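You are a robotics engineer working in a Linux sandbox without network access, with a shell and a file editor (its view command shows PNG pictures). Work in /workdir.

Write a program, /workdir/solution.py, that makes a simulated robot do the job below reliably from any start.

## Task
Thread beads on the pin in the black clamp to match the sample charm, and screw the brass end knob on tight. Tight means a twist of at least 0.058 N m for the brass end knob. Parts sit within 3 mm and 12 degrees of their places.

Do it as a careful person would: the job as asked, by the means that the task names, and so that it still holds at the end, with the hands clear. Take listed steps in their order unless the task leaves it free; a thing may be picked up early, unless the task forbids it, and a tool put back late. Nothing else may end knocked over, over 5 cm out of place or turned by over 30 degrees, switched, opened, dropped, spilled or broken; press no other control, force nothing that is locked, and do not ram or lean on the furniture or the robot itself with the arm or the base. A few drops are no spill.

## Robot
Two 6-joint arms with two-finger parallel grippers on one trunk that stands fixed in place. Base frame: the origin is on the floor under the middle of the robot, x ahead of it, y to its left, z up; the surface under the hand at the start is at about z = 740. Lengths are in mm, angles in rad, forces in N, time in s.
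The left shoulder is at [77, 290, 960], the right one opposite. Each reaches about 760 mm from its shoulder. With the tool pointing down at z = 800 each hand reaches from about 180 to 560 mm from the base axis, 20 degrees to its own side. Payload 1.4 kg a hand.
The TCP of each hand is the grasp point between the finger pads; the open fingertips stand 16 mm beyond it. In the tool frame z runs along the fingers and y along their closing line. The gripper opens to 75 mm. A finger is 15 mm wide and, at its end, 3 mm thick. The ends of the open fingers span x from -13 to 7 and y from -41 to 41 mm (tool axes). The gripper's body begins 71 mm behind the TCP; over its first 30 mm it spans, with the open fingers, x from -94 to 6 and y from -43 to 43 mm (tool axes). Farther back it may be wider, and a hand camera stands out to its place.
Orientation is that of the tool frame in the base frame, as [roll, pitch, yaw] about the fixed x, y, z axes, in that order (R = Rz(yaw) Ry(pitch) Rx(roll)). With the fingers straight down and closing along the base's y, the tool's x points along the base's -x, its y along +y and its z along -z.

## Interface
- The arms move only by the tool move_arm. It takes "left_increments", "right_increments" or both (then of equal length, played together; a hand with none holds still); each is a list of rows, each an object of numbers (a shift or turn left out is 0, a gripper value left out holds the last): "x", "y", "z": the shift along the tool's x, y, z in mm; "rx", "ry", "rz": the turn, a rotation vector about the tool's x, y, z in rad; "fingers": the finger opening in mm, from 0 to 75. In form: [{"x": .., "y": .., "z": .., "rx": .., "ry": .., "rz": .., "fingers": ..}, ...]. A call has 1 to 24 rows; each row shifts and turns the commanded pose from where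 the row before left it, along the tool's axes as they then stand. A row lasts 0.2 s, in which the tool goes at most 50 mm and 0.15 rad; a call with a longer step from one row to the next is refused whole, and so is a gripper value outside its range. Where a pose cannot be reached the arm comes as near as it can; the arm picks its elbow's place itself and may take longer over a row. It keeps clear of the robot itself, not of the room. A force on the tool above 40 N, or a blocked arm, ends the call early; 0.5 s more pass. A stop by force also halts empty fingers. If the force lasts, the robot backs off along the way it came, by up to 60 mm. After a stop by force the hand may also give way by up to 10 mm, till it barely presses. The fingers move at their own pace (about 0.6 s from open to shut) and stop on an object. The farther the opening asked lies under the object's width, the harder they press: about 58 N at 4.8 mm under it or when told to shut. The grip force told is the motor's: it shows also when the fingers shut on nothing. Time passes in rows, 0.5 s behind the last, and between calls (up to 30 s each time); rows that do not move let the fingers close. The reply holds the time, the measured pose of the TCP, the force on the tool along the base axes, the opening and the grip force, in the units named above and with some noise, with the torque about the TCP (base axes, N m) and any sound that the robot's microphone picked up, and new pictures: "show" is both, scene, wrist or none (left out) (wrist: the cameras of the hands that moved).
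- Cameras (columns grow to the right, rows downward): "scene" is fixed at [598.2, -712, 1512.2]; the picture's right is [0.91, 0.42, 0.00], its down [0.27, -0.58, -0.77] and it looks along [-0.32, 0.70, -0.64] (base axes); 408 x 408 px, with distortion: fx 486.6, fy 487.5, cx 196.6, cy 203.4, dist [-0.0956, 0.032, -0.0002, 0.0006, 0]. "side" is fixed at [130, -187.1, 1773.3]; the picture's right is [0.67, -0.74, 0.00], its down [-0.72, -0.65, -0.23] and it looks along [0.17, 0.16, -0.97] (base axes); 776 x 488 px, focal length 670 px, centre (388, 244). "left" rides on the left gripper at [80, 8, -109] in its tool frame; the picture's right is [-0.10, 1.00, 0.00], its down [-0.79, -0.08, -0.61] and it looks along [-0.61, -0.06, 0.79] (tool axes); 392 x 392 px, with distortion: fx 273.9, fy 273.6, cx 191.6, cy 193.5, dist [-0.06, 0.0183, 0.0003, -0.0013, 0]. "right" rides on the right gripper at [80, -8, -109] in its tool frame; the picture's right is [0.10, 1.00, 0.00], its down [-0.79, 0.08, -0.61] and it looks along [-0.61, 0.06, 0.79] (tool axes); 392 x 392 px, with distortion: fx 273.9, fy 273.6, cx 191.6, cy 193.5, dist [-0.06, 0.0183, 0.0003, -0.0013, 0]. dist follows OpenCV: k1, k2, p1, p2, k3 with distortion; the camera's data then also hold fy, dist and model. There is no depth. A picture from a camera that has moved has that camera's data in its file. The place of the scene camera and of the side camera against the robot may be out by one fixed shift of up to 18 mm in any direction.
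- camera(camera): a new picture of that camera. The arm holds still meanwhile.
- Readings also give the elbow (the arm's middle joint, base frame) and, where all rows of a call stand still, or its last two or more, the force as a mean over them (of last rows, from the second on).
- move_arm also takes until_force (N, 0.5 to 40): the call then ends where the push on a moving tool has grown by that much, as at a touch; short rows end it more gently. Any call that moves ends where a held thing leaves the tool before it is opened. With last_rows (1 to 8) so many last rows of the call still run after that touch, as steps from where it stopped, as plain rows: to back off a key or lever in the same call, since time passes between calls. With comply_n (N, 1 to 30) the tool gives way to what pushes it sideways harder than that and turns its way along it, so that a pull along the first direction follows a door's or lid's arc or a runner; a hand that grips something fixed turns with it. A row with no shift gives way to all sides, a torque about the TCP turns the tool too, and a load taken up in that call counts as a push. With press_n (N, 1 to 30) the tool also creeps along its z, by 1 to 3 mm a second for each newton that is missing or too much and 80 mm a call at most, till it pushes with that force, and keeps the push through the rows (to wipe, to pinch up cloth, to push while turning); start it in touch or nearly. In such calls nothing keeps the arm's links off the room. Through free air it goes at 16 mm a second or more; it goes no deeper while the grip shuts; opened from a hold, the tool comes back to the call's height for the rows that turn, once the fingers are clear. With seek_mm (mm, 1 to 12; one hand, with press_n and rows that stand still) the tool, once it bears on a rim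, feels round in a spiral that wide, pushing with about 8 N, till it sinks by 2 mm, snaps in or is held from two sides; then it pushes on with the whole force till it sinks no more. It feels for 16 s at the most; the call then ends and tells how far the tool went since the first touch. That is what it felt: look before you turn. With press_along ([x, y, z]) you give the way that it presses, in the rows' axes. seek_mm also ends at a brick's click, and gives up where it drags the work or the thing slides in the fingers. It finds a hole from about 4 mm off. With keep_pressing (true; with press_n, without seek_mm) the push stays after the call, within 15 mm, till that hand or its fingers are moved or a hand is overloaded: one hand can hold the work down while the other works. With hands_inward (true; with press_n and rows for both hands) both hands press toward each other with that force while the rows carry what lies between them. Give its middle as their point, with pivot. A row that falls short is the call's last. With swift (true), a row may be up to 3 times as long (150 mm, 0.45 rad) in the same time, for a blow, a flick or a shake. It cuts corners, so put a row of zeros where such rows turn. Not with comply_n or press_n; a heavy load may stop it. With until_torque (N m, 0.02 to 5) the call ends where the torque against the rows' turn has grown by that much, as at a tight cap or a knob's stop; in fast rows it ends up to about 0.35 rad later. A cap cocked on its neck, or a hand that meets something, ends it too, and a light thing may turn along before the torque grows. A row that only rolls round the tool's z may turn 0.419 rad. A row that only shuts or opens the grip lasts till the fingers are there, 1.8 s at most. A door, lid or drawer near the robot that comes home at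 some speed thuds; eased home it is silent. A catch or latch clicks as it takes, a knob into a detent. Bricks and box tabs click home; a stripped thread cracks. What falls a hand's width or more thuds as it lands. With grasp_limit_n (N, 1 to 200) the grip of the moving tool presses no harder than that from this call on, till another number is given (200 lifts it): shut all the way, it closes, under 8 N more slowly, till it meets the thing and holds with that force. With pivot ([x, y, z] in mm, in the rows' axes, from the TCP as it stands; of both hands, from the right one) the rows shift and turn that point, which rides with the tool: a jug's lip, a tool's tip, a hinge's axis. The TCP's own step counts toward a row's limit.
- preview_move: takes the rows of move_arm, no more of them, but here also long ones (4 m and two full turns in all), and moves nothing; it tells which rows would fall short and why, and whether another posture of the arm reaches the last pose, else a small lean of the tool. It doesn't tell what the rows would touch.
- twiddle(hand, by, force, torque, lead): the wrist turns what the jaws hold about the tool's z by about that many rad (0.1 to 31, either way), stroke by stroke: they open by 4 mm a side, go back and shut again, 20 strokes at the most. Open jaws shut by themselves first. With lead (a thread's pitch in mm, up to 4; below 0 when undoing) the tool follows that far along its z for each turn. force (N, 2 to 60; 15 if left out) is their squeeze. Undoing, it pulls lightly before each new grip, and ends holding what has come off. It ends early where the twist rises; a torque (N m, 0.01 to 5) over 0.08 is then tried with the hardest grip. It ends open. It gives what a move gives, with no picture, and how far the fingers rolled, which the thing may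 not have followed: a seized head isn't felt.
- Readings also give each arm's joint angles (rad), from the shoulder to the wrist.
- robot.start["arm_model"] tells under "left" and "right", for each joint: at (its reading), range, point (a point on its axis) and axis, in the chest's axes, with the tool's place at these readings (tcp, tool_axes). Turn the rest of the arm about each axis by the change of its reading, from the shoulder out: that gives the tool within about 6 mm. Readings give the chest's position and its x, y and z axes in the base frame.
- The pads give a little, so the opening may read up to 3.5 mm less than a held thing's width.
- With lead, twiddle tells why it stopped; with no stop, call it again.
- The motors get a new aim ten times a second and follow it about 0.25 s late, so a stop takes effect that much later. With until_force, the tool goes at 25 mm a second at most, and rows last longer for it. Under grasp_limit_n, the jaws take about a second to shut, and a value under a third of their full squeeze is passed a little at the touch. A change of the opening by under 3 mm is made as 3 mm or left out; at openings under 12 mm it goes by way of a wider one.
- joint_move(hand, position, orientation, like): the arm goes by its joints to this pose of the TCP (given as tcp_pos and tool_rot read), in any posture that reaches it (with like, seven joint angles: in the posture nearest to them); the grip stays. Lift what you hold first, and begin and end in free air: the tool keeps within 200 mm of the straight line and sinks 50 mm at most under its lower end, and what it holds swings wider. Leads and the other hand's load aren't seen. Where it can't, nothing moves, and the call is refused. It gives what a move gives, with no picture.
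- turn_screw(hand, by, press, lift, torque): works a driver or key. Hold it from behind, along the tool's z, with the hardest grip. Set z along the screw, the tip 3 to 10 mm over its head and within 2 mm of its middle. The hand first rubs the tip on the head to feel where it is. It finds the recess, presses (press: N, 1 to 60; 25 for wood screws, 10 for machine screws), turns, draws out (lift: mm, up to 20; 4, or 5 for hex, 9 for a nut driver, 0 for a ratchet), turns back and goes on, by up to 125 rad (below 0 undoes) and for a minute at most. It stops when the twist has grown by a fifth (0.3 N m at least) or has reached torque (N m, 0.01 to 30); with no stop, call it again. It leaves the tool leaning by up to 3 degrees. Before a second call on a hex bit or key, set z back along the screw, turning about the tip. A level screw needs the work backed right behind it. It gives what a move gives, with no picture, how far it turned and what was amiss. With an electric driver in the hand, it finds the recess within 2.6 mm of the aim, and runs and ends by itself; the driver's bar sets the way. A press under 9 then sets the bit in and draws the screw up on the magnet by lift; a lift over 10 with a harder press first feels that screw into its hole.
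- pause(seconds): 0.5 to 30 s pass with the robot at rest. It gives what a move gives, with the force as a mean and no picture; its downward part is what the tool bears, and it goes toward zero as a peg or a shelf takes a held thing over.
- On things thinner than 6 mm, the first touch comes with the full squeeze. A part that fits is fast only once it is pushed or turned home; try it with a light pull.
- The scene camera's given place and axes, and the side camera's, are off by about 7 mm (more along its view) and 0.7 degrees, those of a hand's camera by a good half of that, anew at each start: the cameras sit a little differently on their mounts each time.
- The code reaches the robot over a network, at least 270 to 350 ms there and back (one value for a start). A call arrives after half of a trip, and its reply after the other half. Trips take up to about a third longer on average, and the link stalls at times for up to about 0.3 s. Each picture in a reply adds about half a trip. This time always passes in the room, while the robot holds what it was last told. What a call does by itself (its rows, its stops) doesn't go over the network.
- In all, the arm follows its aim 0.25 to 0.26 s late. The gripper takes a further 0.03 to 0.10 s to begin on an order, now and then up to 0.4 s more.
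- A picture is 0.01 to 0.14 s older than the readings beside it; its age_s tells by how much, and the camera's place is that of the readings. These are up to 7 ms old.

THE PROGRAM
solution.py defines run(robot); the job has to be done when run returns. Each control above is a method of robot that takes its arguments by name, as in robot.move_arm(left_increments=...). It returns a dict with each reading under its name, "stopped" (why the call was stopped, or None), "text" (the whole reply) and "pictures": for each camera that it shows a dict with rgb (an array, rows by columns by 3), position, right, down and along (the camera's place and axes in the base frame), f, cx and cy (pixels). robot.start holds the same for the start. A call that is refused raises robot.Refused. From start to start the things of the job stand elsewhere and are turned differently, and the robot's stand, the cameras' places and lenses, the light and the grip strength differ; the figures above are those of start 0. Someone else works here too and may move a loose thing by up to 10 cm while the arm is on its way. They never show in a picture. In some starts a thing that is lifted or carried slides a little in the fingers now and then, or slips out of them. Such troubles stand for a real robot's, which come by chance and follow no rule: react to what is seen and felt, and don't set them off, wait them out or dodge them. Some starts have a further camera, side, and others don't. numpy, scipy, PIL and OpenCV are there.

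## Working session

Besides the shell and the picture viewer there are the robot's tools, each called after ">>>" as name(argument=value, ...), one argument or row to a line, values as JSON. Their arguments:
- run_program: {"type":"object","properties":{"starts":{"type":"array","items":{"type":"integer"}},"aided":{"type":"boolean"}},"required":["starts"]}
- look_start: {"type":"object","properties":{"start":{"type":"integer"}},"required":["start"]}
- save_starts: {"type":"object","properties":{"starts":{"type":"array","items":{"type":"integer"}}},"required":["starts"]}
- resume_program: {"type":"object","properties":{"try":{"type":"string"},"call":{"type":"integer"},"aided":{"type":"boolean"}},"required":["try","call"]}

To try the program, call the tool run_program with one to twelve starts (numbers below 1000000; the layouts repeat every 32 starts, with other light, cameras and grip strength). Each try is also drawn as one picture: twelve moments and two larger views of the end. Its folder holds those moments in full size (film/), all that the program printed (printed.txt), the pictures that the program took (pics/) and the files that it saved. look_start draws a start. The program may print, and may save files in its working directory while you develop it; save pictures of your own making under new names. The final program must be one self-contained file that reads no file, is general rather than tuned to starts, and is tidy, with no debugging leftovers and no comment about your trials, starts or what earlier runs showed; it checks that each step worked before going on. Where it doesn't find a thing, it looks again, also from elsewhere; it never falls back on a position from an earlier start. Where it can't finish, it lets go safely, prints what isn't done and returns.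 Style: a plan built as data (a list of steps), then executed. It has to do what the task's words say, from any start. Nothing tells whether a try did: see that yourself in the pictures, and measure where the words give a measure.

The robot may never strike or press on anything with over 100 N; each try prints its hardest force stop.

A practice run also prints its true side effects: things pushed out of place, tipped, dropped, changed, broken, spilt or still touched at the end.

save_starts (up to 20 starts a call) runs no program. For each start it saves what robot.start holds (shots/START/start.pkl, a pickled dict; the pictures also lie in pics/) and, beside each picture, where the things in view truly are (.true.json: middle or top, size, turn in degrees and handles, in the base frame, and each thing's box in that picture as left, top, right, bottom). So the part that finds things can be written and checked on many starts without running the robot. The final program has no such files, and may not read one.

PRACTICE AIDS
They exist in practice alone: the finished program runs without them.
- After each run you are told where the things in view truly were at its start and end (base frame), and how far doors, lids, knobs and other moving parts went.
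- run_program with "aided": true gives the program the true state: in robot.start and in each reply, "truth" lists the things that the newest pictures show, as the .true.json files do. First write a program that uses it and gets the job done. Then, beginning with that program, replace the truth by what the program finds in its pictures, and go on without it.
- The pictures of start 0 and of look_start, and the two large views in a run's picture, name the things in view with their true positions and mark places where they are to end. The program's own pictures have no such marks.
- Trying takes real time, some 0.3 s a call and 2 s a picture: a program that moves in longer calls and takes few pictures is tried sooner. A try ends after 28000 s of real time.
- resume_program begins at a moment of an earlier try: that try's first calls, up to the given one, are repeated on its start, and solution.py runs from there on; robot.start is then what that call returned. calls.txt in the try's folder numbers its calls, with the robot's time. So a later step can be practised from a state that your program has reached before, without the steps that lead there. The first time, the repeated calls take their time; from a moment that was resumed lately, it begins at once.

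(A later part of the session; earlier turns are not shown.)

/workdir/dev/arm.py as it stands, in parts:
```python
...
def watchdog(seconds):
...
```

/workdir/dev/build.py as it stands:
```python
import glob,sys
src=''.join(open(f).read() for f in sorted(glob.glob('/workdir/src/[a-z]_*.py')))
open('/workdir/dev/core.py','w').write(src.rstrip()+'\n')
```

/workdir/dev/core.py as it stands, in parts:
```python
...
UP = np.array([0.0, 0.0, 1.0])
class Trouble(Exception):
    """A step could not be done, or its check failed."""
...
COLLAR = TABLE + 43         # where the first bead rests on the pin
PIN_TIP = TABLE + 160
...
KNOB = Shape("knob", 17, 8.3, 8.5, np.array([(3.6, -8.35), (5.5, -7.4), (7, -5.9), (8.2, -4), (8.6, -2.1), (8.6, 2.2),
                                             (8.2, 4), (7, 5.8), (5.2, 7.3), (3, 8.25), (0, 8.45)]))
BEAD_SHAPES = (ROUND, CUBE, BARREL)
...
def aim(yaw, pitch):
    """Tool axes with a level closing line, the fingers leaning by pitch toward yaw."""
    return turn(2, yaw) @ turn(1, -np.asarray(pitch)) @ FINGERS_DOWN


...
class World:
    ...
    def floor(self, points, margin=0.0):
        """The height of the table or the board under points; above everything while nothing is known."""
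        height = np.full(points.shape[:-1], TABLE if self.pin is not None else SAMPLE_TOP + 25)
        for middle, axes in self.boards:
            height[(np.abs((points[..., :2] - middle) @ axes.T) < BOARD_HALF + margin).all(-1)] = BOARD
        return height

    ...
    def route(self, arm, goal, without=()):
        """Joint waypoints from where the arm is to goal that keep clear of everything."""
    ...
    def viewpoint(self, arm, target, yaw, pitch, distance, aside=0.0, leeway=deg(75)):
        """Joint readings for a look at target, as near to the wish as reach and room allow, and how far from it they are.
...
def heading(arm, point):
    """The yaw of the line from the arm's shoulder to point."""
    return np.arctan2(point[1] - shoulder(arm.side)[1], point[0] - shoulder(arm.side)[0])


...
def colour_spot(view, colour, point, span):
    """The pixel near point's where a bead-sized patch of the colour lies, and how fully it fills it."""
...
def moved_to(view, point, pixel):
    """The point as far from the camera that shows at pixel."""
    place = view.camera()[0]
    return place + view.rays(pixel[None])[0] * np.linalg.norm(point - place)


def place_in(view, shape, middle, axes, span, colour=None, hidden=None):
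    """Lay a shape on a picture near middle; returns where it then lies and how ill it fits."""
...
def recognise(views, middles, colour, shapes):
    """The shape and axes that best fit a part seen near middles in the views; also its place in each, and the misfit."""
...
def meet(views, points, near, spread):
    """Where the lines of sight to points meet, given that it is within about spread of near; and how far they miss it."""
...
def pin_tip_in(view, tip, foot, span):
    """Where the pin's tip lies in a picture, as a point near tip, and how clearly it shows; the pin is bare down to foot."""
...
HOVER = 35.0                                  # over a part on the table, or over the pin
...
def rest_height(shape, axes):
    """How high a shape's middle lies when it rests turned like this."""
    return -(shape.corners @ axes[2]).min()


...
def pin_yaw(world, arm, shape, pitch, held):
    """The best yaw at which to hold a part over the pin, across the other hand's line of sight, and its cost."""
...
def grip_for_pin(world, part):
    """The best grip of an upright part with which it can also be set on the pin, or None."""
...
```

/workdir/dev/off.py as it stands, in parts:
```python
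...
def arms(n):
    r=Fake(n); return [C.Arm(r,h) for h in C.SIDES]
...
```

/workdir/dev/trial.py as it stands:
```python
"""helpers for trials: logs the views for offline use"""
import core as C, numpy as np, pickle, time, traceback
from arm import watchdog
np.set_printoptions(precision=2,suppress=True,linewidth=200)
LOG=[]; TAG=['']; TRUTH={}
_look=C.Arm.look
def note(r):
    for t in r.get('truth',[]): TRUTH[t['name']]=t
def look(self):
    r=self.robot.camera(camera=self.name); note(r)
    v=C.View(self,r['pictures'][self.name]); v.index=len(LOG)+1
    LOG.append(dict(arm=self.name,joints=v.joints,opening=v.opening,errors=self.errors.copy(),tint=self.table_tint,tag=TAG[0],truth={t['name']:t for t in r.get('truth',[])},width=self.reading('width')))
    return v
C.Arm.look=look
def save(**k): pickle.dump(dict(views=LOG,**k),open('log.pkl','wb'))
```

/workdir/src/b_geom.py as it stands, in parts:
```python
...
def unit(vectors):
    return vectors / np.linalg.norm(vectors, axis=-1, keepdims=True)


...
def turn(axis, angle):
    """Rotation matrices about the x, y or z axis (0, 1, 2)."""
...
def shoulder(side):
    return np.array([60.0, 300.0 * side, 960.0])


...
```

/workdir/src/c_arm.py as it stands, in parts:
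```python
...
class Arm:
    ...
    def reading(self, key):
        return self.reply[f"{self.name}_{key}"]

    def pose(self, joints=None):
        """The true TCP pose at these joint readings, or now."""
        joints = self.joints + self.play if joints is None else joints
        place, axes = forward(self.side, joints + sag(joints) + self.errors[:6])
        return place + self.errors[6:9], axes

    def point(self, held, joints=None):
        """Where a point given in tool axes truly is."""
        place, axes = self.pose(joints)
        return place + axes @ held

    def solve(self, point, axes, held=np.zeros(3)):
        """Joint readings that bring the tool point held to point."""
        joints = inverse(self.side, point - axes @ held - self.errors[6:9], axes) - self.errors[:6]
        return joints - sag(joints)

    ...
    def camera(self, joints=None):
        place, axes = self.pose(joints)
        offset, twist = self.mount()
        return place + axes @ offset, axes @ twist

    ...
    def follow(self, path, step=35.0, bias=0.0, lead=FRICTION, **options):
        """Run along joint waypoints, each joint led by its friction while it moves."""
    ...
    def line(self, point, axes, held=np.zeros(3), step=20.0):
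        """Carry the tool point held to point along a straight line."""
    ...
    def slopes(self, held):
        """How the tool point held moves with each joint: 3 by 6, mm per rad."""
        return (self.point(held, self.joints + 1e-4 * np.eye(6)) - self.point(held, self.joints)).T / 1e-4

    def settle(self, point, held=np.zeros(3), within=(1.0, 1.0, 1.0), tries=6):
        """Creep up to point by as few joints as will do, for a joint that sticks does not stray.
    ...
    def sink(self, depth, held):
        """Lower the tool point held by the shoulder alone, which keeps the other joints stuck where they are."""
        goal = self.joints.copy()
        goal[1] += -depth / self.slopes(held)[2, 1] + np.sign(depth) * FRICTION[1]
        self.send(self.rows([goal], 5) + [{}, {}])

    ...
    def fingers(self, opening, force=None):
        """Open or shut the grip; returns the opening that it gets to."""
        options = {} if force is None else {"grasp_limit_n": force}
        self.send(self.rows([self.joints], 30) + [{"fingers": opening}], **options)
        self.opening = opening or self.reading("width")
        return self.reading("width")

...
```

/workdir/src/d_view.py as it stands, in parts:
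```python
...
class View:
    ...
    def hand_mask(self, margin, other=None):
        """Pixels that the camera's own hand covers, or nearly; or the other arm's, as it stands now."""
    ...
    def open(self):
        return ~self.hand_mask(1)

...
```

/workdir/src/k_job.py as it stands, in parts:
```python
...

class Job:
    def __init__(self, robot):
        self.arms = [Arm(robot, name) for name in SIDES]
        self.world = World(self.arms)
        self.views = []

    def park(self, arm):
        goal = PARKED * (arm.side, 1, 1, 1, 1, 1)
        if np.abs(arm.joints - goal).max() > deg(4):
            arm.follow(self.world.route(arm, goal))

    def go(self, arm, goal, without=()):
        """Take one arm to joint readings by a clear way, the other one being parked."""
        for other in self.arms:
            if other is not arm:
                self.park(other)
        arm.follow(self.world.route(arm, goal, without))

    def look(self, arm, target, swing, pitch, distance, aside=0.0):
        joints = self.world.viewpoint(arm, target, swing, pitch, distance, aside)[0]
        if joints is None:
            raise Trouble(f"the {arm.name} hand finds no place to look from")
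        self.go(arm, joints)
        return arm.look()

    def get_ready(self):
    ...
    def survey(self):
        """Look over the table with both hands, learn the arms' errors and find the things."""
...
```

```bash
cd /workdir; for r in 009_start0 010_start0; do echo "== $r"; cat runs/$r/solution.py; done; tail -40 runs/010_start0/printed.txt | cut -c1-220; sed -n 1,200p dev/arm.py | head -120
```

```text
== 009_start0
import sys; sys.path.insert(0,'/workdir/dev')
from arm import *
def run(robot):
    LOG=[]; K='brass end knob'; h='left'
    A=Arm(robot,h,LOG); A.cmd=pickle.load(open('/workdir/runs/007_start0/log.pkl','rb'))[9][2]
    try:
        q=A.q(); p0,R0=pose(A.r,h); c=np.array([0,0,10.]); C=p0+R0@c
        print(np.degrees(q))
        def P(y):
            R=aim(-0.6+np.radians(y),0); return ik(h,C-R@c,R)
        def stroke(y0,y1,bias):
            for y in np.linspace(y0,y1,5)[1:]:
                Q=np.array([P(v) for v in np.linspace(y-(y1-y0)/4,y,5)])
                band=BAND*[1,0,0,1,1,1]
                Q[:,1]+=np.radians(bias); Q[:,2]+=np.radians(bias*0.5)
                r=follow(A,Q,band=band,show='wrist')
                print('  ',y,np.degrees(ik(h,*A.cmd)-A.q()),r['left_tcp_pos'],r['left_mean force'],r['left_wrist_torque'],st(r,K),brief(r,h)[8:])
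        stroke(0,-50,1.8)
        A.go(*fk(h,A.q()),still=1); r=A.send([{'fingers':34}],show='wrist'); print('  open',st(r,K)); cur=-50
        for i in range(8):
            follow(A,[P(y) for y in np.linspace(cur,50,15)]); settle(A,P(50),tol=np.radians(.25),n=3,show='wrist')
            print('back',pose(A.r,h)[0]-fk(h,P(50))[0],st(A.r,K))
            r=A.send([{'fingers':0}],show='wrist',grasp_limit_n=25); print('  grip',r['left_width'],r['left_grasp_force'],st(r,K),st(r,'charm pin'))
            stroke(50,-50,1.8)
            A.go(*fk(h,A.q()),still=1); r=A.send([{'fingers':34}],show='wrist'); print('  open',st(r,K)); cur=-50
    finally: pickle.dump(LOG,open('log.pkl','wb'))
== 010_start0
import sys; sys.path.insert(0,'/workdir/dev')
from arm import *
def run(robot):
    LOG=[]; K='brass end knob'; h='left'
    A=Arm(robot,h,LOG); A.cmd=pickle.load(open('/workdir/runs/009_start0/log.pkl','rb'))[-1][2]
    try:
        c=np.array([0,0,10.]); C=np.array([360.5,20.5,902.0])
        def P(y):
            R=aim(-0.6+np.radians(y),0); return ik(h,C-R@c,R)
        def stroke(y0,y1,bias):
            for y in np.linspace(y0,y1,5)[1:]:
                Q=np.array([P(v) for v in np.linspace(y-(y1-y0)/4,y,5)])
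                band=BAND*[1,0,0,1,1,1]
                Q[:,1]+=np.radians(bias); Q[:,2]+=np.radians(bias*0.5)
                r=follow(A,Q,band=band,show='wrist')
                print('  ',y,np.degrees(ik(h,*A.cmd)-A.q()),r['left_tcp_pos'],r['left_wrist_torque'],st(r,K),tr(r,K)['foot_top_z'],st(r,'charm pin'),brief(r,h)[8:])
        cur=-50
        for i in range(8):
            follow(A,[P(y) for y in np.linspace(cur,50,15)]); settle(A,P(50),tol=np.radians(.25),n=3,show='wrist')
            print('back',pose(A.r,h)[0]-fk(h,P(50))[0],st(A.r,K))
            r=A.send([{'fingers':0}],show='wrist',grasp_limit_n=[10,10,10,10,15,25,40,200][i]); print('  grip',r['left_width'],r['left_grasp_force'],st(r,K),st(r,'charm pin'))
            stroke(50,-50,1.5)
            A.go(*fk(h,A.q()),still=1); r=A.send([{'fingers':34}],show='wrist'); print('  open',st(r,K)); cur=-50
    finally: pickle.dump(LOG,open('log.pkl','wb'))
   25.0 [-0.09  2.69 -2.3   2.13 -0.12 -1.16] [354.4, 23.5, 907.7] [-0.09, -0.06, 0.05] ([360.0, 24.0, 903.0], -83.0, 3) [894.0, 912.0] ([363.0, 22.0, 826.0], -90.0, 3) []
   0.0 [-0.13  2.4  -1.98  1.81 -0.09 -0.91] [354.8, 24.0, 907.4] [-0.09, -0.06, 0.05] ([359.0, 24.0, 903.0], -107.0, 3) [894.0, 912.0] ([362.0, 22.0, 826.0], -90.0, 3) []
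   -25.0 [-0.17  1.97 -1.18  0.11 -0.36 -1.07] [357.4, 23.1, 907.5] [0.02, 0.02, 0.07] ([360.0, 23.0, 903.0], -130.0, 3) [894.0, 912.0] ([363.0, 22.0, 826.0], -90.0, 2) []
   -50.0 [-0.14  0.73  0.63 -0.81 -0.81 -0.83] [360.4, 22.0, 906.7] [-0.04, 0.05, 0.05] ([361.0, 23.0, 902.0], -155.0, 2) [894.0, 911.0] ([363.0, 21.0, 826.0], -90.0, 2) []
  open ([365.0, 20.0, 903.0], -155.0, 0)
back [-5.4  3.3 -4.1] ([365.0, 20.0, 903.0], -155.0, 0)
  grip 16.6 8.8 ([362.0, 28.0, 903.0], -155.0, 3) ([364.0, 24.0, 826.0], -90.0, 3)
   25.0 [-0.06  2.24 -2.01  1.38 -0.06 -0.84] [352.5, 24.9, 906.4] [-0.06, -0.09, 0.09] ([362.0, 25.0, 903.0], -173.0, 3) [894.0, 912.0] ([363.0, 22.0, 826.0], -90.0, 3) []
   0.0 [-0.12  2.29 -2.15  1.37 -0.28 -0.93] [353.1, 26.1, 906.4] [-0.07, -0.04, 0.09] ([361.0, 24.0, 903.0], 164.0, 2) [894.0, 912.0] ([363.0, 22.0, 826.0], -90.0, 2) []
   -25.0 [-0.17  1.81 -1.32 -0.15 -0.51 -0.78] [356.6, 24.8, 906.2] [0.04, 0.04, 0.1] ([361.0, 22.0, 903.0], 140.0, 2) [894.0, 912.0] ([363.0, 21.0, 826.0], -90.0, 2) []
   -50.0 [-0.07  0.66  0.32 -0.84 -1.12 -0.91] [359.6, 23.4, 905.3] [-0.03, -0.01, 0.06] ([361.0, 21.0, 902.0], 115.0, 2) [893.0, 911.0] ([363.0, 20.0, 826.0], -90.0, 2) []
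  open ([365.0, 20.0, 902.0], 115.0, 0)
back [-3.7  0.4 -2.6] ([365.0, 20.0, 902.0], 115.0, 0)
  grip 16.6 13.7 ([363.0, 24.0, 903.0], 115.0, 2) ([364.0, 22.0, 826.0], -90.0, 2)
   25.0 [-0.07  2.31 -1.52  1.32 -0.01 -0.95] [353.9, 23.5, 908.7] [-0.08, -0.06, 0.08] ([361.0, 24.0, 903.0], 91.0, 2) [894.0, 912.0] ([363.0, 22.0, 826.0], -90.0, 2) []
   0.0 [-0.34  2.67 -2.26  1.72  0.03 -0.54] [354.7, 25.9, 908.3] [-0.05, -0.02, 0.06] ([360.0, 25.0, 902.0], 67.0, 3) [893.0, 912.0] ([363.0, 22.0, 826.0], -90.0, 3) []
   -25.0 [-0.22  1.83 -0.85 -0.35 -0.49 -0.73] [357.7, 24.2, 908.2] [0.0, 0.01, 0.06] ([361.0, 23.0, 903.0], 43.0, 2) [894.0, 911.0] ([363.0, 22.0, 826.0], -90.0, 2) []
   -50.0 [-0.16  0.89  0.5  -0.83 -0.81 -0.59] [360.3, 22.5, 907.3] [0.03, -0.03, 0.05] ([361.0, 22.0, 902.0], 23.0, 2) [893.0, 911.0] ([363.0, 21.0, 826.0], -90.0, 2) []
  open ([365.0, 20.0, 902.0], 22.0, 0)
back [-6.4  2.6 -3.9] ([365.0, 20.0, 902.0], 22.0, 0)
  grip 16.3 20.7 ([362.0, 28.0, 903.0], 23.0, 3) ([364.0, 23.0, 826.0], -90.0, 3)
   25.0 [-0.08  2.01 -1.64  1.09 -0.1  -0.77] [352.8, 25.0, 906.4] [-0.09, -0.07, 0.05] ([362.0, 26.0, 903.0], -1.0, 2) [894.0, 912.0] ([364.0, 23.0, 826.0], -90.0, 3) []
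   0.0 [-0.2   2.2  -1.99  1.18 -0.27 -0.84] [353.4, 26.7, 906.6] [-0.02, -0.08, 0.07] ([361.0, 25.0, 903.0], -26.0, 2) [894.0, 912.0] ([363.0, 22.0, 826.0], -90.0, 2) []
   -25.0 [-0.23  1.68 -1.18 -0.51 -0.77 -0.95] [356.6, 26.3, 906.2] [0.0, -0.01, 0.04] ([361.0, 23.0, 903.0], -50.0, 2) [894.0, 911.0] ([363.0, 22.0, 826.0], -90.0, 2) []
   -50.0 [-0.21  0.87  0.05 -0.72 -1.01 -0.65] [359.9, 24.3, 905.6] [0.0, 0.03, 0.04] ([361.0, 22.0, 902.0], -74.0, 2) [893.0, 911.0] ([363.0, 21.0, 826.0], -90.0, 2) []
  open ([365.0, 20.0, 902.0], -74.0, 0)
back [-4.8  2.9 -3. ] ([367.0, 20.0, 902.0], -74.0, 1)
  grip 16.3 37.5 ([364.0, 27.0, 902.0], -74.0, 3) ([365.0, 23.0, 826.0], -90.0, 3)
   25.0 [-0.04  2.64 -2.3   1.61 -0.06 -0.92] [352.4, 24.7, 907.8] [-0.06, -0.1, 0.05] ([362.0, 25.0, 902.0], -100.0, 2) [893.0, 911.0] ([364.0, 22.0, 826.0], -90.0, 2) []
   0.0 [-0.34  2.75 -2.59  1.67 -0.04 -0.71] [353.6, 27.0, 907.7] [-0.09, -0.11, 0.07] ([362.0, 25.0, 902.0], -125.0, 2) [893.0, 911.0] ([364.0, 22.0, 826.0], -90.0, 2) []
   -25.0 [-0.23  1.96 -1.31 -0.25 -0.73 -0.55] [357.3, 25.8, 907.4] [0.04, 0.01, 0.1] ([362.0, 23.0, 902.0], -150.0, 2) [894.0, 911.0] ([364.0, 21.0, 826.0], -90.0, 2) []
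   -50.0 [-0.14  1.16 -0.11 -0.41 -1.39 -0.83] [360.8, 24.0, 906.9] [-0.01, -0.05, 0.08] ([362.0, 21.0, 902.0], -175.0, 1) [893.0, 911.0] ([364.0, 20.0, 826.0], -90.0, 1) []
  open ([365.0, 20.0, 902.0], -175.0, 0)
back [-4.9  1.  -2.2] ([367.0, 20.0, 902.0], -175.0, 1)
  grip 15.5 57.9 ([365.0, 26.0, 902.0], -176.0, 2) ([365.0, 23.0, 826.0], -90.0, 2)
   25.0 [-0.17  2.7  -2.04  1.76 -0.06 -0.91] [354.4, 24.2, 909.0] [-0.07, -0.1, 0.1] ([365.0, 25.0, 902.0], 160.0, 2) [893.0, 911.0] ([365.0, 22.0, 826.0], -91.0, 2) []
   0.0 [-0.09  2.62 -2.06  1.48 -0.19 -0.73] [353.7, 25.1, 908.9] [-0.06, -0.09, 0.07] ([362.0, 23.0, 902.0], 133.0, 2) [893.0, 911.0] ([364.0, 21.0, 826.0], -90.0, 2) []
   -25.0 [-0.25  2.04 -1.12 -0.28 -0.55 -0.58] [357.6, 25.0, 908.6] [0.01, -0.06, 0.1] ([362.0, 22.0, 902.0], 108.0, 1) [893.0, 911.0] ([364.0, 21.0, 826.0], -90.0, 1) []
   -50.0 [-0.09  0.76  0.84 -1.02 -1.3  -0.48] [361.5, 22.7, 908.1] [-0.12, -0.05, 0.06] ([363.0, 19.0, 902.0], 82.0, 1) [893.0, 910.0] ([364.0, 20.0, 826.0], -90.0, 1) []
  open ([365.0, 20.0, 902.0], 82.0, 0)
from kin import *
import pickle, time
np.set_printoptions(precision=2,suppress=True,linewidth=200)
class Arm:
    def __init__(s,robot,h,log):
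        s.robot,s.h,s.log=robot,h,log; s.r=robot.start; s.cmd=pose(s.r,h)
    def note(s,r,tag=''):
        s.r=r; s.log.append((tag,s.h,s.cmd,r)); return r
    def q(s): return ik(s.h,*pose(s.r,s.h))
    def jmove(s,p,R):
        r=s.robot.joint_move(hand=s.h,position=[float(v) for v in p],orientation=[float(v) for v in Rot.from_matrix(R).as_euler('xyz')])
        s.cmd=(np.array(p,float),R); return s.note(r,'j')
    def rows(s,p,R,step=30,turn=0.12,n=1):
        p0,R0=s.cmd; p=np.array(p,float)
        a0,a1=ik(s.h,p0,R0),ik(s.h,p,R)
        assert margin(s.h,a1)>0,('unreachable',p,a1)
        rv=Rot.from_matrix(R0.T@R).as_rotvec()
        n=int(max(n,np.ceil(np.linalg.norm(p-p0)/step),np.ceil(np.linalg.norm(rv)/turn)))
        rows=[]
        for i in range(n):
            pn,Rn=fk(s.h,a0+(a1-a0)*(i+1)/n)
            rows.append({k:float(v) for k,v in zip(('x','y','z','rx','ry','rz'),np.r_[R0.T@(pn-p0),Rot.from_matrix(R0.T@Rn).as_rotvec()])}); p0,R0=pn,Rn
        s.cmd=(p,R); return rows
    def send(s,rows,show='none',tag='',**kw):
        return s.note(s.robot.move_arm(**{s.h+'_increments':rows},show=show,**kw),tag)
    def go(s,p,R,fingers=None,show='none',still=0,step=30,tag='',**kw):
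        rows=s.rows(p,R,step)
        if fingers is not None: rows[0]['fingers']=fingers
        return s.send(rows+[{}]*still,show,tag,**kw)
BAND=np.radians([0.33,1.05,1.05,0.8,0.8,0.75])
def settle(A,at,tol=np.radians(0.15),n=4,show='none',joints=range(6),verbose=False):
    h=A.h; lead=BAND.copy(); mask=np.zeros(6,bool); mask[list(joints)]=True
    for i in range(n):
        q=A.q(); e=(at-q)*mask; mv=np.abs(e)>tol
        if not mv.any(): break
        c=np.where(mv,at+np.sign(e)*lead,q)
        rows=A.rows(*fk(h,c),step=12,turn=0.05)
        A.send(rows[:22]+[{},{}])
        q2=A.q(); e2=at-q2
        if verbose: print('   settle',np.degrees(e),'->',np.degrees(e2))
        lead=np.where(mv&(np.sign(e2)==np.sign(e)),lead+np.minimum(np.abs(e2),np.radians(.3)),BAND*0.9)
    A.send(A.rows(*fk(h,A.q())),show=show)
def reach(A,p,R,**k): settle(A,ik(A.h,p,R),**k); e=pose(A.r,A.h)[0]-p; print('reach',np.array(p),'err',e); return e
def tr(r,name):
    for t in r.get('truth',[]):
        if t['name']==name: return t
def st(r,name):
    t=tr(r,name); return t and (t['centre'],t['yaw'],t['tilt'])
def brief(r,h): return [l for l in r['text'].split('\n') if not(l.startswith('right' if h=='left' else 'left') or l.startswith('chest') or 'elbow' in l or 'joint' in l[:12])]
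def follow(A,Q,band=BAND,show='none',still=2,**kw):
    h=A.h; Q=np.array(Q); V=np.gradient(Q,axis=0); rows=[]
    for q,v in zip(Q,V): rows+=A.rows(*fk(h,q+band*np.clip(v/np.radians(0.15),-1,1)),step=45,turn=0.145)
    while len(rows)>22: A.send(rows[:22],**kw); rows=rows[22:]
    return A.send(rows+[{}]*still,show=show,**kw)
def watchdog(seconds):
    import signal, os, threading
    def kill():
        print('WATCHDOG',flush=True); os._exit(3)
    def soft(*a): raise TimeoutError('watchdog')
    try: signal.signal(signal.SIGALRM,soft); signal.alarm(int(seconds))
    except ValueError: print('no alarm')
    t=threading.Timer(seconds+30,kill); t.daemon=True; t.start()
```

```bash
cd /workdir; python - <<'E'
import re
p='src/k_job.py'; s=open(p).read()
s=s.replace('''    def look(self, arm, target, swing, pitch, distance, aside=0.0):
        joints = self.world.viewpoint(arm, target, swing, pitch, distance, aside)[0]
''','''    def look(self, arm, target, swing, pitch, distance, aside=0.0):
        joints = self.world.viewpoint(arm, target, heading(arm, target) + swing, pitch, distance, aside)[0]
''')
s+='''
    def other(self, arm):
        return self.arms[arm is self.arms[0]]

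    def best_looker(self, target, swings, pitch, distance):
        return min(self.arms, key=lambda arm: np.linalg.norm(target - shoulder(arm.side)) / 100 + sum(
            self.world.viewpoint(arm, target, heading(arm, target) + swing, pitch, distance)[1] for swing in swings))

    def inspect(self, part, arm=None):
        """Look at a part from three sides to learn its shape, its axes and its place."""
        swings = deg([-50, 0, 50])
        arm = arm or self.best_looker(part.middle, swings, deg(5), 170)
        views, spots = [], []
        for swing in swings:
            view = self.look(arm, part.middle, swing, deg(5), 170)
            pixel, fill = colour_spot(view, part.colour, part.middle, 14)
            if fill > 0.1:
                views.append(view)
                spots.append(moved_to(view, part.middle, pixel))
        if len(views) < 2:
            raise Trouble(f"the {part.colour} part is no longer where it was")
        shapes = BEAD_SHAPES + (KNOB,) * (part.colour == "gold")
        part.shape, part.axes, places, fault = recognise(views, spots, part.colour, shapes)
        height = self.world.floor(part.middle[None])[0] + rest_height(part.shape, part.axes)
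        part.middle, miss = meet(views, places, np.r_[part.middle[:2], height], (10, 10, 1.0))
        say("inspect", arm.name, part.colour, part.shape.name, part.middle, "tilt %.0f fault %.2f miss %.1f" % (np.degrees(np.arccos(part.axes[2, 2])), fault, miss))

    def sight(self, arm, part, span):
        """Correct the part's place by one more picture."""
        view = arm.look()
        pixel, fill = colour_spot(view, part.colour, part.middle, span)
        place, fault = place_in(view, part.shape, moved_to(view, part.middle, pixel), part.axes, 5, part.colour)
        if fill < 0.1:
            raise Trouble(f"the {part.colour} part is no longer where it was")
        before = part.middle
        part.middle = meet([view], [place], part.middle, (3, 3, 0.7))[0]
        say(" sight", part.middle - before, "fill %.2f fault %.2f" % (fill, fault))

    def pick(self, grip):
        arm, part = grip.arm, grip.part
        arm.fingers(grip.opening)
        self.go(arm, arm.solve(part.middle + HOVER * UP, grip.axes, grip.held), without=(part,))
        self.sight(arm, part, 12)
        arm.line(part.middle + 14 * UP, grip.axes, grip.held, step=10)
        self.sight(arm, part, 6)
        arm.line(part.middle + 1.5 * UP, grip.axes, grip.held, step=6)
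        self.sight(arm, part, 6)
        across = turn(2, grip.yaw).T
        ok = arm.settle(part.middle, grip.held, across / np.array([[1.2], [0.6], [1.0]]))
        say(" at", ok, across @ (arm.point(grip.held) - part.middle), arm.reading("force"))
        place, axes = arm.pose()
        grip.held, grip.part_axes = (part.middle - place) @ axes * (1, 0, 1), axes.T @ part.axes
        width = arm.fingers(0, GRIP)
        say(" width", width, arm.reading("grasp_force"))
        if abs(width - part.shape.width) > 3:
            raise Trouble(f"the fingers did not close on the {part.colour} part as they should")
        self.world.parts.remove(part)
        arm.line(arm.point(grip.held) + HOVER * UP, grip.axes, grip.held, step=10)
        self.check_hold(grip, arm.look())

    def check_hold(self, grip, view):
        """See how the part sits between the fingers."""
        part, (place, axes) = grip.part, grip.arm.pose(view.joints)
        middle = place + axes @ grip.held
        seen, fault = place_in(view, part.shape, middle, axes @ grip.part_axes, 8, part.colour)
        say(" hold", grip.held, (seen - middle) @ axes, "fault %.2f" % fault)
        grip.held = (seen - place) @ axes
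        return seen

    def watch(self, arm, yaw):
        """Set the other hand's camera to look at the pin's tip across the arm's own line of sight."""
        other = self.other(arm)
        joints = self.world.viewpoint(other, np.r_[self.world.pin, PIN_TIP + 10], yaw + arm.side * deg(WATCH), deg(35), 230, leeway=deg(24))[0]
        if joints is None:
            raise Trouble(f"the {other.name} hand finds no place to watch the pin from")
        other.follow(self.world.route(other, joints))

    def find_tip(self, grip, tip, span):
        """Where the pin's tip is for the arm that holds a part near it, from both hands' pictures of the two."""
        arm, part = grip.arm, grip.part
        own, side = arm.look(), self.other(arm).look()
        middle = self.check_hold(grip, own)
        foot = np.r_[tip[:2], self.stack_top]
        (own_tip, own_clear), (side_tip, side_clear) = (pin_tip_in(view, tip, foot, reach) for view, reach in ((own, span), (side, 8)))
        side_middle, fault = place_in(side, part.shape, middle + side_tip - own_tip, arm.pose()[1] @ grip.part_axes, 6,
                                      part.colour, side.hand_mask(1, arm))
        rows, values = [np.eye(3) / 4], [(tip - middle) / 4]
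        for view, offset, loose in ((own, own_tip - middle, 0.4), (side, side_tip - side_middle, 1.0)):
            ray = unit((tip + middle) / 2 - view.camera()[0])
            level = unit(np.cross(ray, UP))
            rows.append(np.array([level / 0.12, np.cross(level, ray) / loose]))
            values.append(rows[-1] @ offset)
        offset = np.linalg.lstsq(np.vstack(rows), np.concatenate(values), rcond=None)[0]
        say(" tip", middle + offset, "offset", offset, "clear %.2f %.2f fault %.2f" % (own_clear, side_clear, fault), (np.vstack(rows) @ offset - np.concatenate(values))[3:], side_tip - own_tip)
        return middle + offset

    def set_on_pin(self, grip, depth):
        """Line the held part's hole up with the pin, and lower it till the pin is depth deep in it."""
        arm, world = grip.arm, self.world
        yaw = pin_yaw(world, arm, grip.part.shape, grip.pitch, grip.held)[0]
        axes, tip = aim(yaw, grip.pitch), np.r_[world.pin, PIN_TIP]
        self.go(arm, arm.solve(tip + HOVER * UP, axes, grip.mouth))
        self.watch(arm, yaw)
        arm.line(tip + 16 * UP, axes, grip.mouth, step=8)
        tip = self.find_tip(grip, tip, 8)
        for attempt in range(4):
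            for _ in range(6):
                way = arm.slopes(grip.mouth)[:, 1]
                slant = np.array([[1, 0, -way[0] / way[2]], [0, 1, -way[1] / way[2]], [0, 0, 1]])
                scale = slant / np.array([[0.3], [0.3], [2.5]])
                goal = tip + GAP * way / way[2]
                miss = slant @ (goal - arm.point(grip.mouth))
                say(" miss", miss)
                if np.hypot(*miss[:2]) < 0.45 and abs(miss[2]) < 3:
                    break
                arm.settle(goal, grip.mouth, scale, tries=4)
                tip = self.find_tip(grip, tip, 4)
            arm.sink(arm.point(grip.mouth)[2] - tip[2] + depth, grip.mouth)
            deep = tip[2] - arm.point(grip.mouth)[2]
            say(" SUNK %.1f" % deep, arm.reading("mean force"))
            if deep > 0.55 * depth:
                return axes, tip
            arm.sink(-GAP - deep, grip.mouth)
            tip = self.find_tip(grip, tip, 6)
        raise Trouble("the pin does not go into the hole")

    def thread(self, grip):
        arm, shape = grip.arm, grip.part.shape
        axes, tip = self.set_on_pin(grip, 10)
        low = max(self.stack_top + 4, PIN_TIP - 55)
        arm.line(np.r_[self.world.pin + (tip[:2] - self.world.pin), tip[2] + low - PIN_TIP], axes, grip.mouth, step=8)
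        say(" low", arm.point(grip.mouth) - tip, arm.reading("mean force"))
        arm.fingers(shape.width + 20)
        arm.line(tip + HOVER * UP, axes, grip.mouth, step=15)
        self.stack_top += shape.below + shape.above
        self.other(arm).look()
'''
s=s.replace('''        self.views = []
''','''        self.views = []
        self.stack_top = COLLAR
''')
s=s.replace('''

class Job:''','''
GRIP, GAP, WATCH = 20.0, 7.0, 75
say = print


class Job:''')
open(p,'w').write(s)
E
python dev/build.py
cat > solution.py <<'E'
import sys; sys.path.insert(0,'/workdir/dev')
from trial import *
deg=C.deg
ORDER=[('red',C.ROUND),('cream',C.CUBE),('teal',C.BARREL),('gold',C.ROUND),('blue',C.CUBE),('cream',C.ROUND)]
NAMES=['red round bead','cream cube bead','teal barrel bead','yellow round bead','blue cube bead','cream round bead']
def tr(n):
    t=TRUTH.get(n); return t and (t['centre'],t['yaw'],t['tilt'])
def run(robot):
    watchdog(2400); note(robot.start); J=C.Job(robot); W=J.world
    try:
        J.get_ready(); TAG[0]='survey'; J.survey()
        print('pin',W.pin,tr('charm pin'),len(W.parts),'parts')
        for (colour,shape),n in zip(ORDER,NAMES):
            print('=====',n,tr(n)); TAG[0]=n
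            off=np.r_[W.pin-TRUTH['charm pin']['centre'][:2],0]
            part=min(W.parts,key=lambda p:np.linalg.norm(p.middle-TRUTH[n]['centre']-off))
            J.inspect(part)
            grip=C.grip_for_pin(W,part); print(grip.arm.name,np.degrees([grip.yaw,grip.pitch]),grip.held,grip.opening)
            TAG[0]='pick '+n; J.pick(grip); print(' true',tr(n))
            TAG[0]='thread '+n; J.thread(grip); print(' true',tr(n),tr('charm pin'))
    except Exception: traceback.print_exc(file=sys.stdout)
    save(pin=W.pin,sample=W.sample,boards=W.boards,truth=TRUTH)
E
cd dev && python t25.py
```

```text
0 [365  20] NONE [217  83] | r 20 0.7 | r 24 0.0 | l 36 1.8 | l 48 2.2 | NONE [ 180 -127] | l  4 0.8 2.0s
1 [465  70] r 32 0.0 | l 16 0.9 | l 20 1.0 | NONE [595  96] | l 20 0.6 | r 32 0.3 | l 40 0.6 1.9s
2 [415 120] l 20 0.2 | l 40 1.4 | l 20 0.6 | l  8 0.8 | r 40 0.8 | l 28 0.0 | l 28 0.8 2.0s
3 [465 -30] r 20 0.2 | r 32 0.7 | r 24 0.0 | r 24 0.0 | r 20 0.6 | r 28 0.4 | r 24 0.4 2.1s
4 [515 -30] r 28 0.0 | l 48 2.1 | r 28 0.2 | l 36 0.5 | l 44 1.1 | r 28 0.4 | r 28 0.5 1.6s
5 [515 -30] r 28 0.0 | r 36 0.7 | r 28 0.0 | l 36 0.0 | r 44 0.7 | r 40 0.2 | r 32 0.4 1.6s
6 [415  70] r 44 1.0 | l 16 1.1 | l 20 0.1 | r 28 0.1 | r 28 0.7 | l 20 0.5 | l 16 0.5 3.2s
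7 [415 120] r 32 0.3 | l 12 1.1 | r 32 0.0 | r 40 1.4 | l 16 0.7 | r 36 0.4 | l 16 0.8 2.0s
8 [465 -30] r 20 0.2 | NONE [524 -59] | r 24 0.1 | l 36 0.5 | r 20 0.5 | r 32 0.0 | l 28 0.5 1.6s
9 [415 -30] NONE [476 -11] | r 20 3.2 | r 16 0.6 | r 20 0.1 | r 16 4.2 | r 20 0.1 | r 28 0.4 2.5s
10 [465  20] r 28 0.0 | l 24 0.6 | r 28 0.6 | r 28 0.1 | r 44 1.4 | l 24 0.0 | r 32 0.7 2.0s
11 [415  70] r 28 0.0 | l 16 0.6 | r 28 0.2 | r 44 1.0 | l 12 0.7 | r 28 0.0 | l 28 1.4 2.1s
12 [465  20] l 24 0.0 | l 24 0.9 | r 28 0.0 | l 20 0.3 | l 24 0.7 | r 28 0.2 | r 36 1.4 2.0s
13 [465  70] l 24 0.0 | l 20 0.6 | r 32 0.0 | l 24 0.1 | l 16 0.6 | r 32 0.0 | l 24 0.6 2.1s
14 [415  70] l 20 0.1 | l 16 1.1 | l 20 0.0 | l 16 0.4 | l 40 0.8 | l 20 0.9 | l 16 2.6 3.0s
15 [415 120] l 20 0.0 | l 20 0.6 | l 20 0.2 | l 28 0.3 | l 16 0.9 | l 20 0.0 | l 28 1.3 3.1s
16 [515 120] r 44 0.1 | l 24 0.6 | l 24 0.0 | l 24 0.0 | l 40 1.7 | l 36 0.6 | l 28 0.8 1.6s
17 [565 -30] r 40 2.7 | r 36 0.6 | r 40 0.0 | r 36 0.0 | l 44 0.6 | NONE [624 -24] | r 36 0.4 1.1s
18 [515 -80] r 24 0.1 | r 28 0.6 | r 48 2.6 | r 36 1.2 | r 24 0.7 | r 24 0.0 | NONE [ 491 -125] 1.4s
19 [515 120] l 36 0.4 | l 28 0.6 | l 24 0.0 | l 28 0.1 | l 24 0.5 | r 44 1.0 | l 24 0.7 1.5s
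20 [415  70] r 28 0.1 | l 16 0.9 | r 28 0.0 | r 28 0.2 | r 44 1.8 | r 28 0.1 | r 28 0.4 1.9s
21 [415  20] l 24 0.0 | l 20 0.7 | l 20 0.3 | r 28 0.2 | l 20 0.6 | l 20 0.0 | r 20 0.4 2.8s
23 [465 120] NONE [430 107] | l 20 0.8 | l 20 0.0 | l 20 0.1 | l 40 0.7 | l 20 0.0 | l 16 0.5 2.3s
24 [365  20] r 40 0.3 | r 40 0.6 | r 28 0.1 | l 20 0.0 | NONE [204 183] | NONE [183  98] | r 20 0.4 2.8s
25 [415  70] r 28 0.2 | l 16 0.5 | l 20 0.1 | l 24 0.1 | r 44 1.0 | l 16 0.3 | l 28 0.7 3.1s
26 [465  70] l 28 0.4 | r 36 1.5 | l 20 0.0 | l 40 0.2 | l 20 0.6 | l 20 0.0 | r 32 0.4 2.5s
27 [415 -30] r 20 0.8 | l 20 0.9 | r 20 0.2 | r 20 0.1 | l 20 1.3 | l 24 0.0 | l 28 1.0 2.9s
28 [415 -30] l 24 0.1 | r 24 2.0 | l 28 0.2 | r 20 0.0 | r 40 1.1 | r 24 0.5 | l 32 0.5 2.6s
29 [415 -80] r 40 0.4 | l 24 0.7 | l 32 4.2 | r 20 0.1 | l 28 0.7 | r 20 0.1 | l 40 0.5 2.6s
30 [515 -80] r 24 0.0 | l 40 2.1 | l 40 0.1 | l 40 0.5 | r 24 0.7 | r 40 0.2 | r 24 0.4 1.6s
31 [415  70] r 28 0.1 | r 32 2.1 | l 20 0.7 | l 40 1.3 | l 20 1.6 | r 40 0.2 | l 20 0.5 2.5s
```

>>> run_program(
  starts=[3,12],
  aided=true,
)

```text
start 3: the program ran to its end; ended at 263 s after 187 calls; force stops 0; side effects: bead red round is still touched; picture: runs/014_start3/film.png
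truly, at the start (base frame, mm): red round bead middle [327.0, -259.0, 749.0], turned -148.0 degrees; cream cube bead middle [419.0, 44.0, 748.0], turned 28.0 degrees; teal barrel bead middle [430.0, -285.0, 751.0], turned -140.0 degrees; yellow round bead middle [339.0, -72.0, 749.0], turned -178.0 degrees; blue cube bead middle [343.0, 40.0, 748.0], turned -146.0 degrees; cream round bead middle [532.0, -92.0, 749.0], turned -48.0 degrees; brass end knob middle [583.0, -273.0, 748.0], turned 19.0 degrees; blue barrel bead middle [435.0, -171.0, 759.0], turned -90.0 degrees; dark bead board middle [435.0, -195.0, 747.0], turned -90.0 degrees; red cube bead middle [387.0, 111.0, 756.0], turned -90.0 degrees; pale bead board middle [435.0, 135.0, 747.0], turned -90.0 degrees; teal round bead middle [435.0, 111.0, 757.0], turned -90.0 degrees; charm pin middle [465.0, -30.0, 826.0], turned -90.0 degrees; bearing cap middle [495.0, -492.0, 754.0], turned -90.0 degrees; bearing cap middle [495.0, -537.0, 754.0], turned -90.0 degrees; sample charm middle [630.0, -62.0, 825.0], turned -59.0 degrees
truly, at the end (base frame, mm): red round bead middle [465.0, -32.0, 910.0], turned -117.0 degrees; cream cube bead middle [419.0, 44.0, 748.0], turned 28.0 degrees; teal barrel bead middle [430.0, -285.0, 751.0], turned -140.0 degrees; yellow round bead middle [339.0, -72.0, 749.0], turned -178.0 degrees; blue cube bead middle [343.0, 40.0, 748.0], turned -146.0 degrees; cream round bead middle [532.0, -92.0, 749.0], turned -48.0 degrees; brass end knob middle [583.0, -273.0, 748.0], turned 19.0 degrees; charm pin middle [465.0, -30.0, 826.0], turned -90.0 degrees; blue barrel bead middle [435.0, -171.0, 759.0], turned -90.0 degrees; sample charm middle [630.0, -62.0, 825.0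], turned -59.0 degrees; teal round bead middle [435.0, 111.0, 757.0], turned -90.0 degrees; red cube bead middle [387.0, 111.0, 756.0], turned -90.0 degrees; dark bead board middle [435.0, -195.0, 747.0], turned -90.0 degrees; pale bead board middle [435.0, 135.0, 747.0], turned -90.0 degrees
4 -15.38] clear 1.16 1.08 fault 1.00 [ 0.01 -0.01  0.   -0.  ] [4.62 3.04 0.62]
 miss [-0.4   0.77  1.  ]
 hold [1.07 0.32 8.92] [ 0.   -0.01  0.  ] fault 0.10
 tip [465.72 -34.43 898.49] offset [  0.61   0.49 -14.4 ] clear 1.12 1.16 fault 1.00 [-0.01 -0.02  0.   -0.01] [ 2.68  3.85 -0.06]
 miss [ 1.39 -0.08  2.03]
 hold [1.07 0.31 8.92] [-0.01  0.02 -0.01] fault 0.11
 tip [465.79 -35.02 898.08] offset [ -0.85   0.63 -15.  ] clear 1.18 1.20 fault 1.00 [-0.    0.01 -0.    0.01] [3.04 3.87 0.29]
 miss [-0.37  0.11  1.34]
 SUNK -1.2 [-2.6, -1.91, 2.72]
 hold [1.06 0.33 8.91] [-0.09  0.01 -0.06] fault 0.10
 tip [465.72 -35.68 897.5 ] offset [ -1.37  -0.75 -12.04] clear 1.22 1.05 fault 1.00 [-0.    0.02 -0.    0.01] [4.11 4.73 0.93]
 miss [-0.48 -1.82  4.42]
 hold [0.97 0.34 8.85] [ 0.    0.02 -0.  ] fault 0.11
 tip [465.24 -33.71 898.69] offset [ -1.5    1.76 -15.59] clear 1.01 1.11 fault 1.00 [ 0.01 -0.03  0.   -0.02] [ 4.39  1.75 -0.43]
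 miss [-0.7   1.17  0.68]
 hold [0.97 0.37 8.85] [ 0.02 -0.04  0.01] fault 0.10
 tip [466.01 -33.   899.8 ] offset [  0.18   1.08 -14.77] clear 1.03 1.11 fault 1.00 [-0.   -0.03  0.   -0.01] [ 2.21  2.38 -1.08]
 miss [0.96 0.28 1.94]
 hold [0.98 0.33 8.86] [-0.    0.01 -0.  ] fault 0.10
 tip [466.75 -33.32 900.04] offset [  0.09   1.06 -15.1 ] clear 1.12 1.08 fault 0.07 [-0.04 -0.47 -0.09  0.91] [ 1.28  2.82 -1.35]
 miss [ 0.9  -0.    1.45]
 hold [0.98 0.34 8.86] [-0.01 -0.   -0.  ] fault 0.10
 tip [466.96 -34.04 899.61] offset [ -0.62   0.79 -15.33] clear 1.12 1.10 fault 1.00 [-0.01  0.01 -0.    0.01] [ 1.57  3.11 -0.86]
 miss [0.46 0.13 1.11]
 hold [0.97 0.33 8.86] [-0. -0. -0.] fault 0.10
 tip [466.73 -34.11 899.4 ] offset [ -0.84   0.88 -15.99] clear 1.08 1.10 fault 1.00 [ 0.    0.01 -0.    0.  ] [ 2.34  2.71 -0.87]
 miss [0.19 0.19 0.7 ]
 SUNK -0.3 [0.18, 0.52, 3.32]
 hold [0.97 0.33 8.86] [-0.2   0.02 -0.13] fault 0.10
 tip [465.58 -34.8  897.99] offset [ -1.64  -0.46 -12.15] clear 1.21 1.22 fault 1.00 [ 0.    0.04 -0.    0.02] [3.37 3.26 0.8 ]
Traceback (most recent call last):
  File "solution.py", line 20, in run
    TAG[0]='thread '+n; J.thread(grip); print(' true',tr(n),tr('charm pin'))
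                        ~~~~~~~~^^^^^^
  File "/workdir/dev/core.py", line 1411, in thread
    axes, tip = self.set_on_pin(grip, 10)
                ~~~~~~~~~~~~~~~^^^^^^^^^^
  File "/workdir/dev/core.py", line 1407, in set_on_pin
    raise Trouble("the pin does not go into the hole")
core.Trouble: the pin does not go into the hole

start 12: the program ran to its end; ended at 245 s after 159 calls; force stops 0; side effects: none; picture: runs/014_start12/film.png
truly, at the start (base frame, mm): red round bead middle [288.0, -114.0, 749.0], turned 58.0 degrees; cream cube bead middle [386.0, -45.0, 748.0], turned -166.0 degrees; teal barrel bead middle [552.0, -188.0, 751.0], turned 173.0 degrees; yellow round bead middle [317.0, 232.0, 749.0], turned 130.0 degrees; blue cube bead middle [302.0, 136.0, 748.0], turned 115.0 degrees; cream round bead middle [526.0, -50.0, 749.0], turned 142.0 degrees; brass end knob middle [541.0, 13.0, 748.0], turned 46.0 degrees; blue barrel bead middle [435.0, -121.0, 759.0], turned -90.0 degrees; red cube bead middle [387.0, 161.0, 756.0], turned -90.0 degrees; dark bead board middle [435.0, -145.0, 747.0], turned -90.0 degrees; charm pin middle [465.0, 20.0, 826.0], turned -90.0 degrees; teal round bead middle [435.0, 161.0, 757.0], turned -90.0 degrees; pale bead board middle [435.0, 185.0, 747.0], turned -90.0 degrees; sample charm middle [582.0, 147.0, 825.0], turned -106.0 degrees; bearing cap middle [495.0, -442.0, 754.0], turned -90.0 degrees
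truly, at the end (base frame, mm): red round bead middle [465.0, 21.0, 791.0], turned 6.0 degrees; cream cube bead middle [386.0, -45.0, 748.0], turned -166.0 degrees; teal barrel bead middle [552.0, -188.0, 751.0], turned 173.0 degrees; yellow round bead middle [317.0, 232.0, 749.0], turned 130.0 degrees; blue cube bead middle [302.0, 136.0, 748.0], turned 115.0 degrees; cream round bead middle [526.0, -50.0, 749.0], turned 142.0 degrees; brass end knob middle [541.0, 13.0, 748.0], turned 46.0 degrees; charm pin middle [465.0, 20.0, 826.0], turned -90.0 degrees; red cube bead middle [387.0, 161.0, 756.0], turned -90.0 degrees; teal round bead middle [435.0, 161.0, 757.0], turned -90.0 degrees; blue barrel bead middle [435.0, -121.0, 759.0], turned -90.0 degrees; sample charm middle [582.0, 147.0, 825.0], turned -106.0 degrees; pale bead board middle [435.0, 185.0, 747.0], turned -90.0 degrees; dark bead board middle [435.0, -145.0, 747.0], turned -90.0 degrees
 -0.07 -0.01  0.15] [ 3.4   3.65 -3.09]
 miss [ 0.16  0.37 -0.36]
 SUNK 4.8 [-1.11, -1.04, 1.38]
 hold [3.31 0.15 9.53] [-0.01  0.01 -0.01] fault 0.18
 tip [460.75  17.   895.66] offset [  0.43   0.17 -11.06] clear 1.13 1.18 fault 0.28 [-0.01 -0.02 -0.    0.29] [ 4.33  4.68 -3.49]
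 miss [0.41 0.68 5.96]
 hold [3.3  0.17 9.53] [ 0.   -0.02  0.  ] fault 0.19
 tip [461.75  16.89 899.06] offset [  0.29  -1.19 -12.95] clear 0.77 1.23 fault 0.11 [ 0.    0.03  0.01 -0.29] [ 2.99  2.8  -1.92]
 miss [ 0.43 -0.51  3.97]
 hold [3.3  0.15 9.53] [0.02 0.   0.02] fault 0.16
 tip [461.92  16.66 899.3 ] offset [ -0.4   -1.9  -17.17] clear 1.03 1.22 fault 0.20 [-0.02 -0.41 -0.06  0.91] [ 3.28  3.88 -3.33]
 miss [-0.09 -1.07 -0.53]
 hold [3.33 0.15 9.55] [-0.02 -0.01 -0.01] fault 0.17
 tip [461.81  17.22 899.23] offset [ -0.31  -0.92 -16.82] clear 1.01 1.12 fault 0.16 [-0.01 -0.31 -0.04  0.71] [ 3.8   3.25 -3.19]
 miss [-0.16 -0.   -0.03]
 SUNK 3.5 [-0.98, -1.0, 1.4]
 hold [3.31 0.14 9.54] [-0.01 -0.01 -0.  ] fault 0.18
 tip [460.62  16.28 894.8 ] offset [ -0.83  -1.05 -11.11] clear 1.14 1.22 fault 0.36 [-0.02 -0.26 -0.04  0.87] [ 4.62  5.75 -2.56]
 miss [-0.68 -0.35  5.49]
 hold [3.3  0.13 9.53] [0.   0.03 0.  ] fault 0.18
 tip [462.15  16.87 899.42] offset [  0.64  -0.99 -14.57] clear 0.32 0.90 fault 0.10 [-0.   -0.2  -0.02  0.15] [ 3.17  2.42 -2.69]
 miss [ 1.09 -0.11  2.36]
 hold [3.31 0.17 9.53] [ 0.01 -0.02  0.01] fault 0.17
 tip [461.81  16.86 899.4 ] offset [ -0.3   -0.98 -15.68] clear 0.97 1.20 fault 0.21 [-0.02 -0.43 -0.06  0.96] [ 3.47  3.57 -3.25]
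 miss [-0.03 -0.23  1.27]
 SUNK 6.3 [-2.2, -2.04, 0.7]
 low [ -1.93   0.5  -51.51] [0.28, 0.42, 2.3]
 true ([465.0, 21.0, 791.0], 6.0, 0) ([465.0, 20.0, 826.0], -90.0, 0)
===== cream cube bead ([386.0, -45.0, 748.0], -166.0, 0)
Traceback (most recent call last):
  File "solution.py", line 17, in run
    J.inspect(part)
    ~~~~~~~~~^^^^^^
  File "/workdir/dev/core.py", line 1297, in inspect
    view = self.look(arm, part.middle, swing, deg(5), 170)
  File "/workdir/dev/core.py", line 1256, in look
    self.go(arm, joints)
    ~~~~~~~^^^^^^^^^^^^^
  File "/workdir/dev/core.py", line 1249, in go
    self.park(other)
    ~~~~~~~~~^^^^^^^
  File "/workdir/dev/core.py", line 1243, in park
    arm.follow(self.world.route(arm, goal))
               ~~~~~~~~~~~~~~~~^^^^^^^^^^^
  File "/workdir/dev/core.py", line 827, in route
    raise Trouble(f"the {arm.name} arm has no clear way")
core.Trouble: the left arm has no clear way
```

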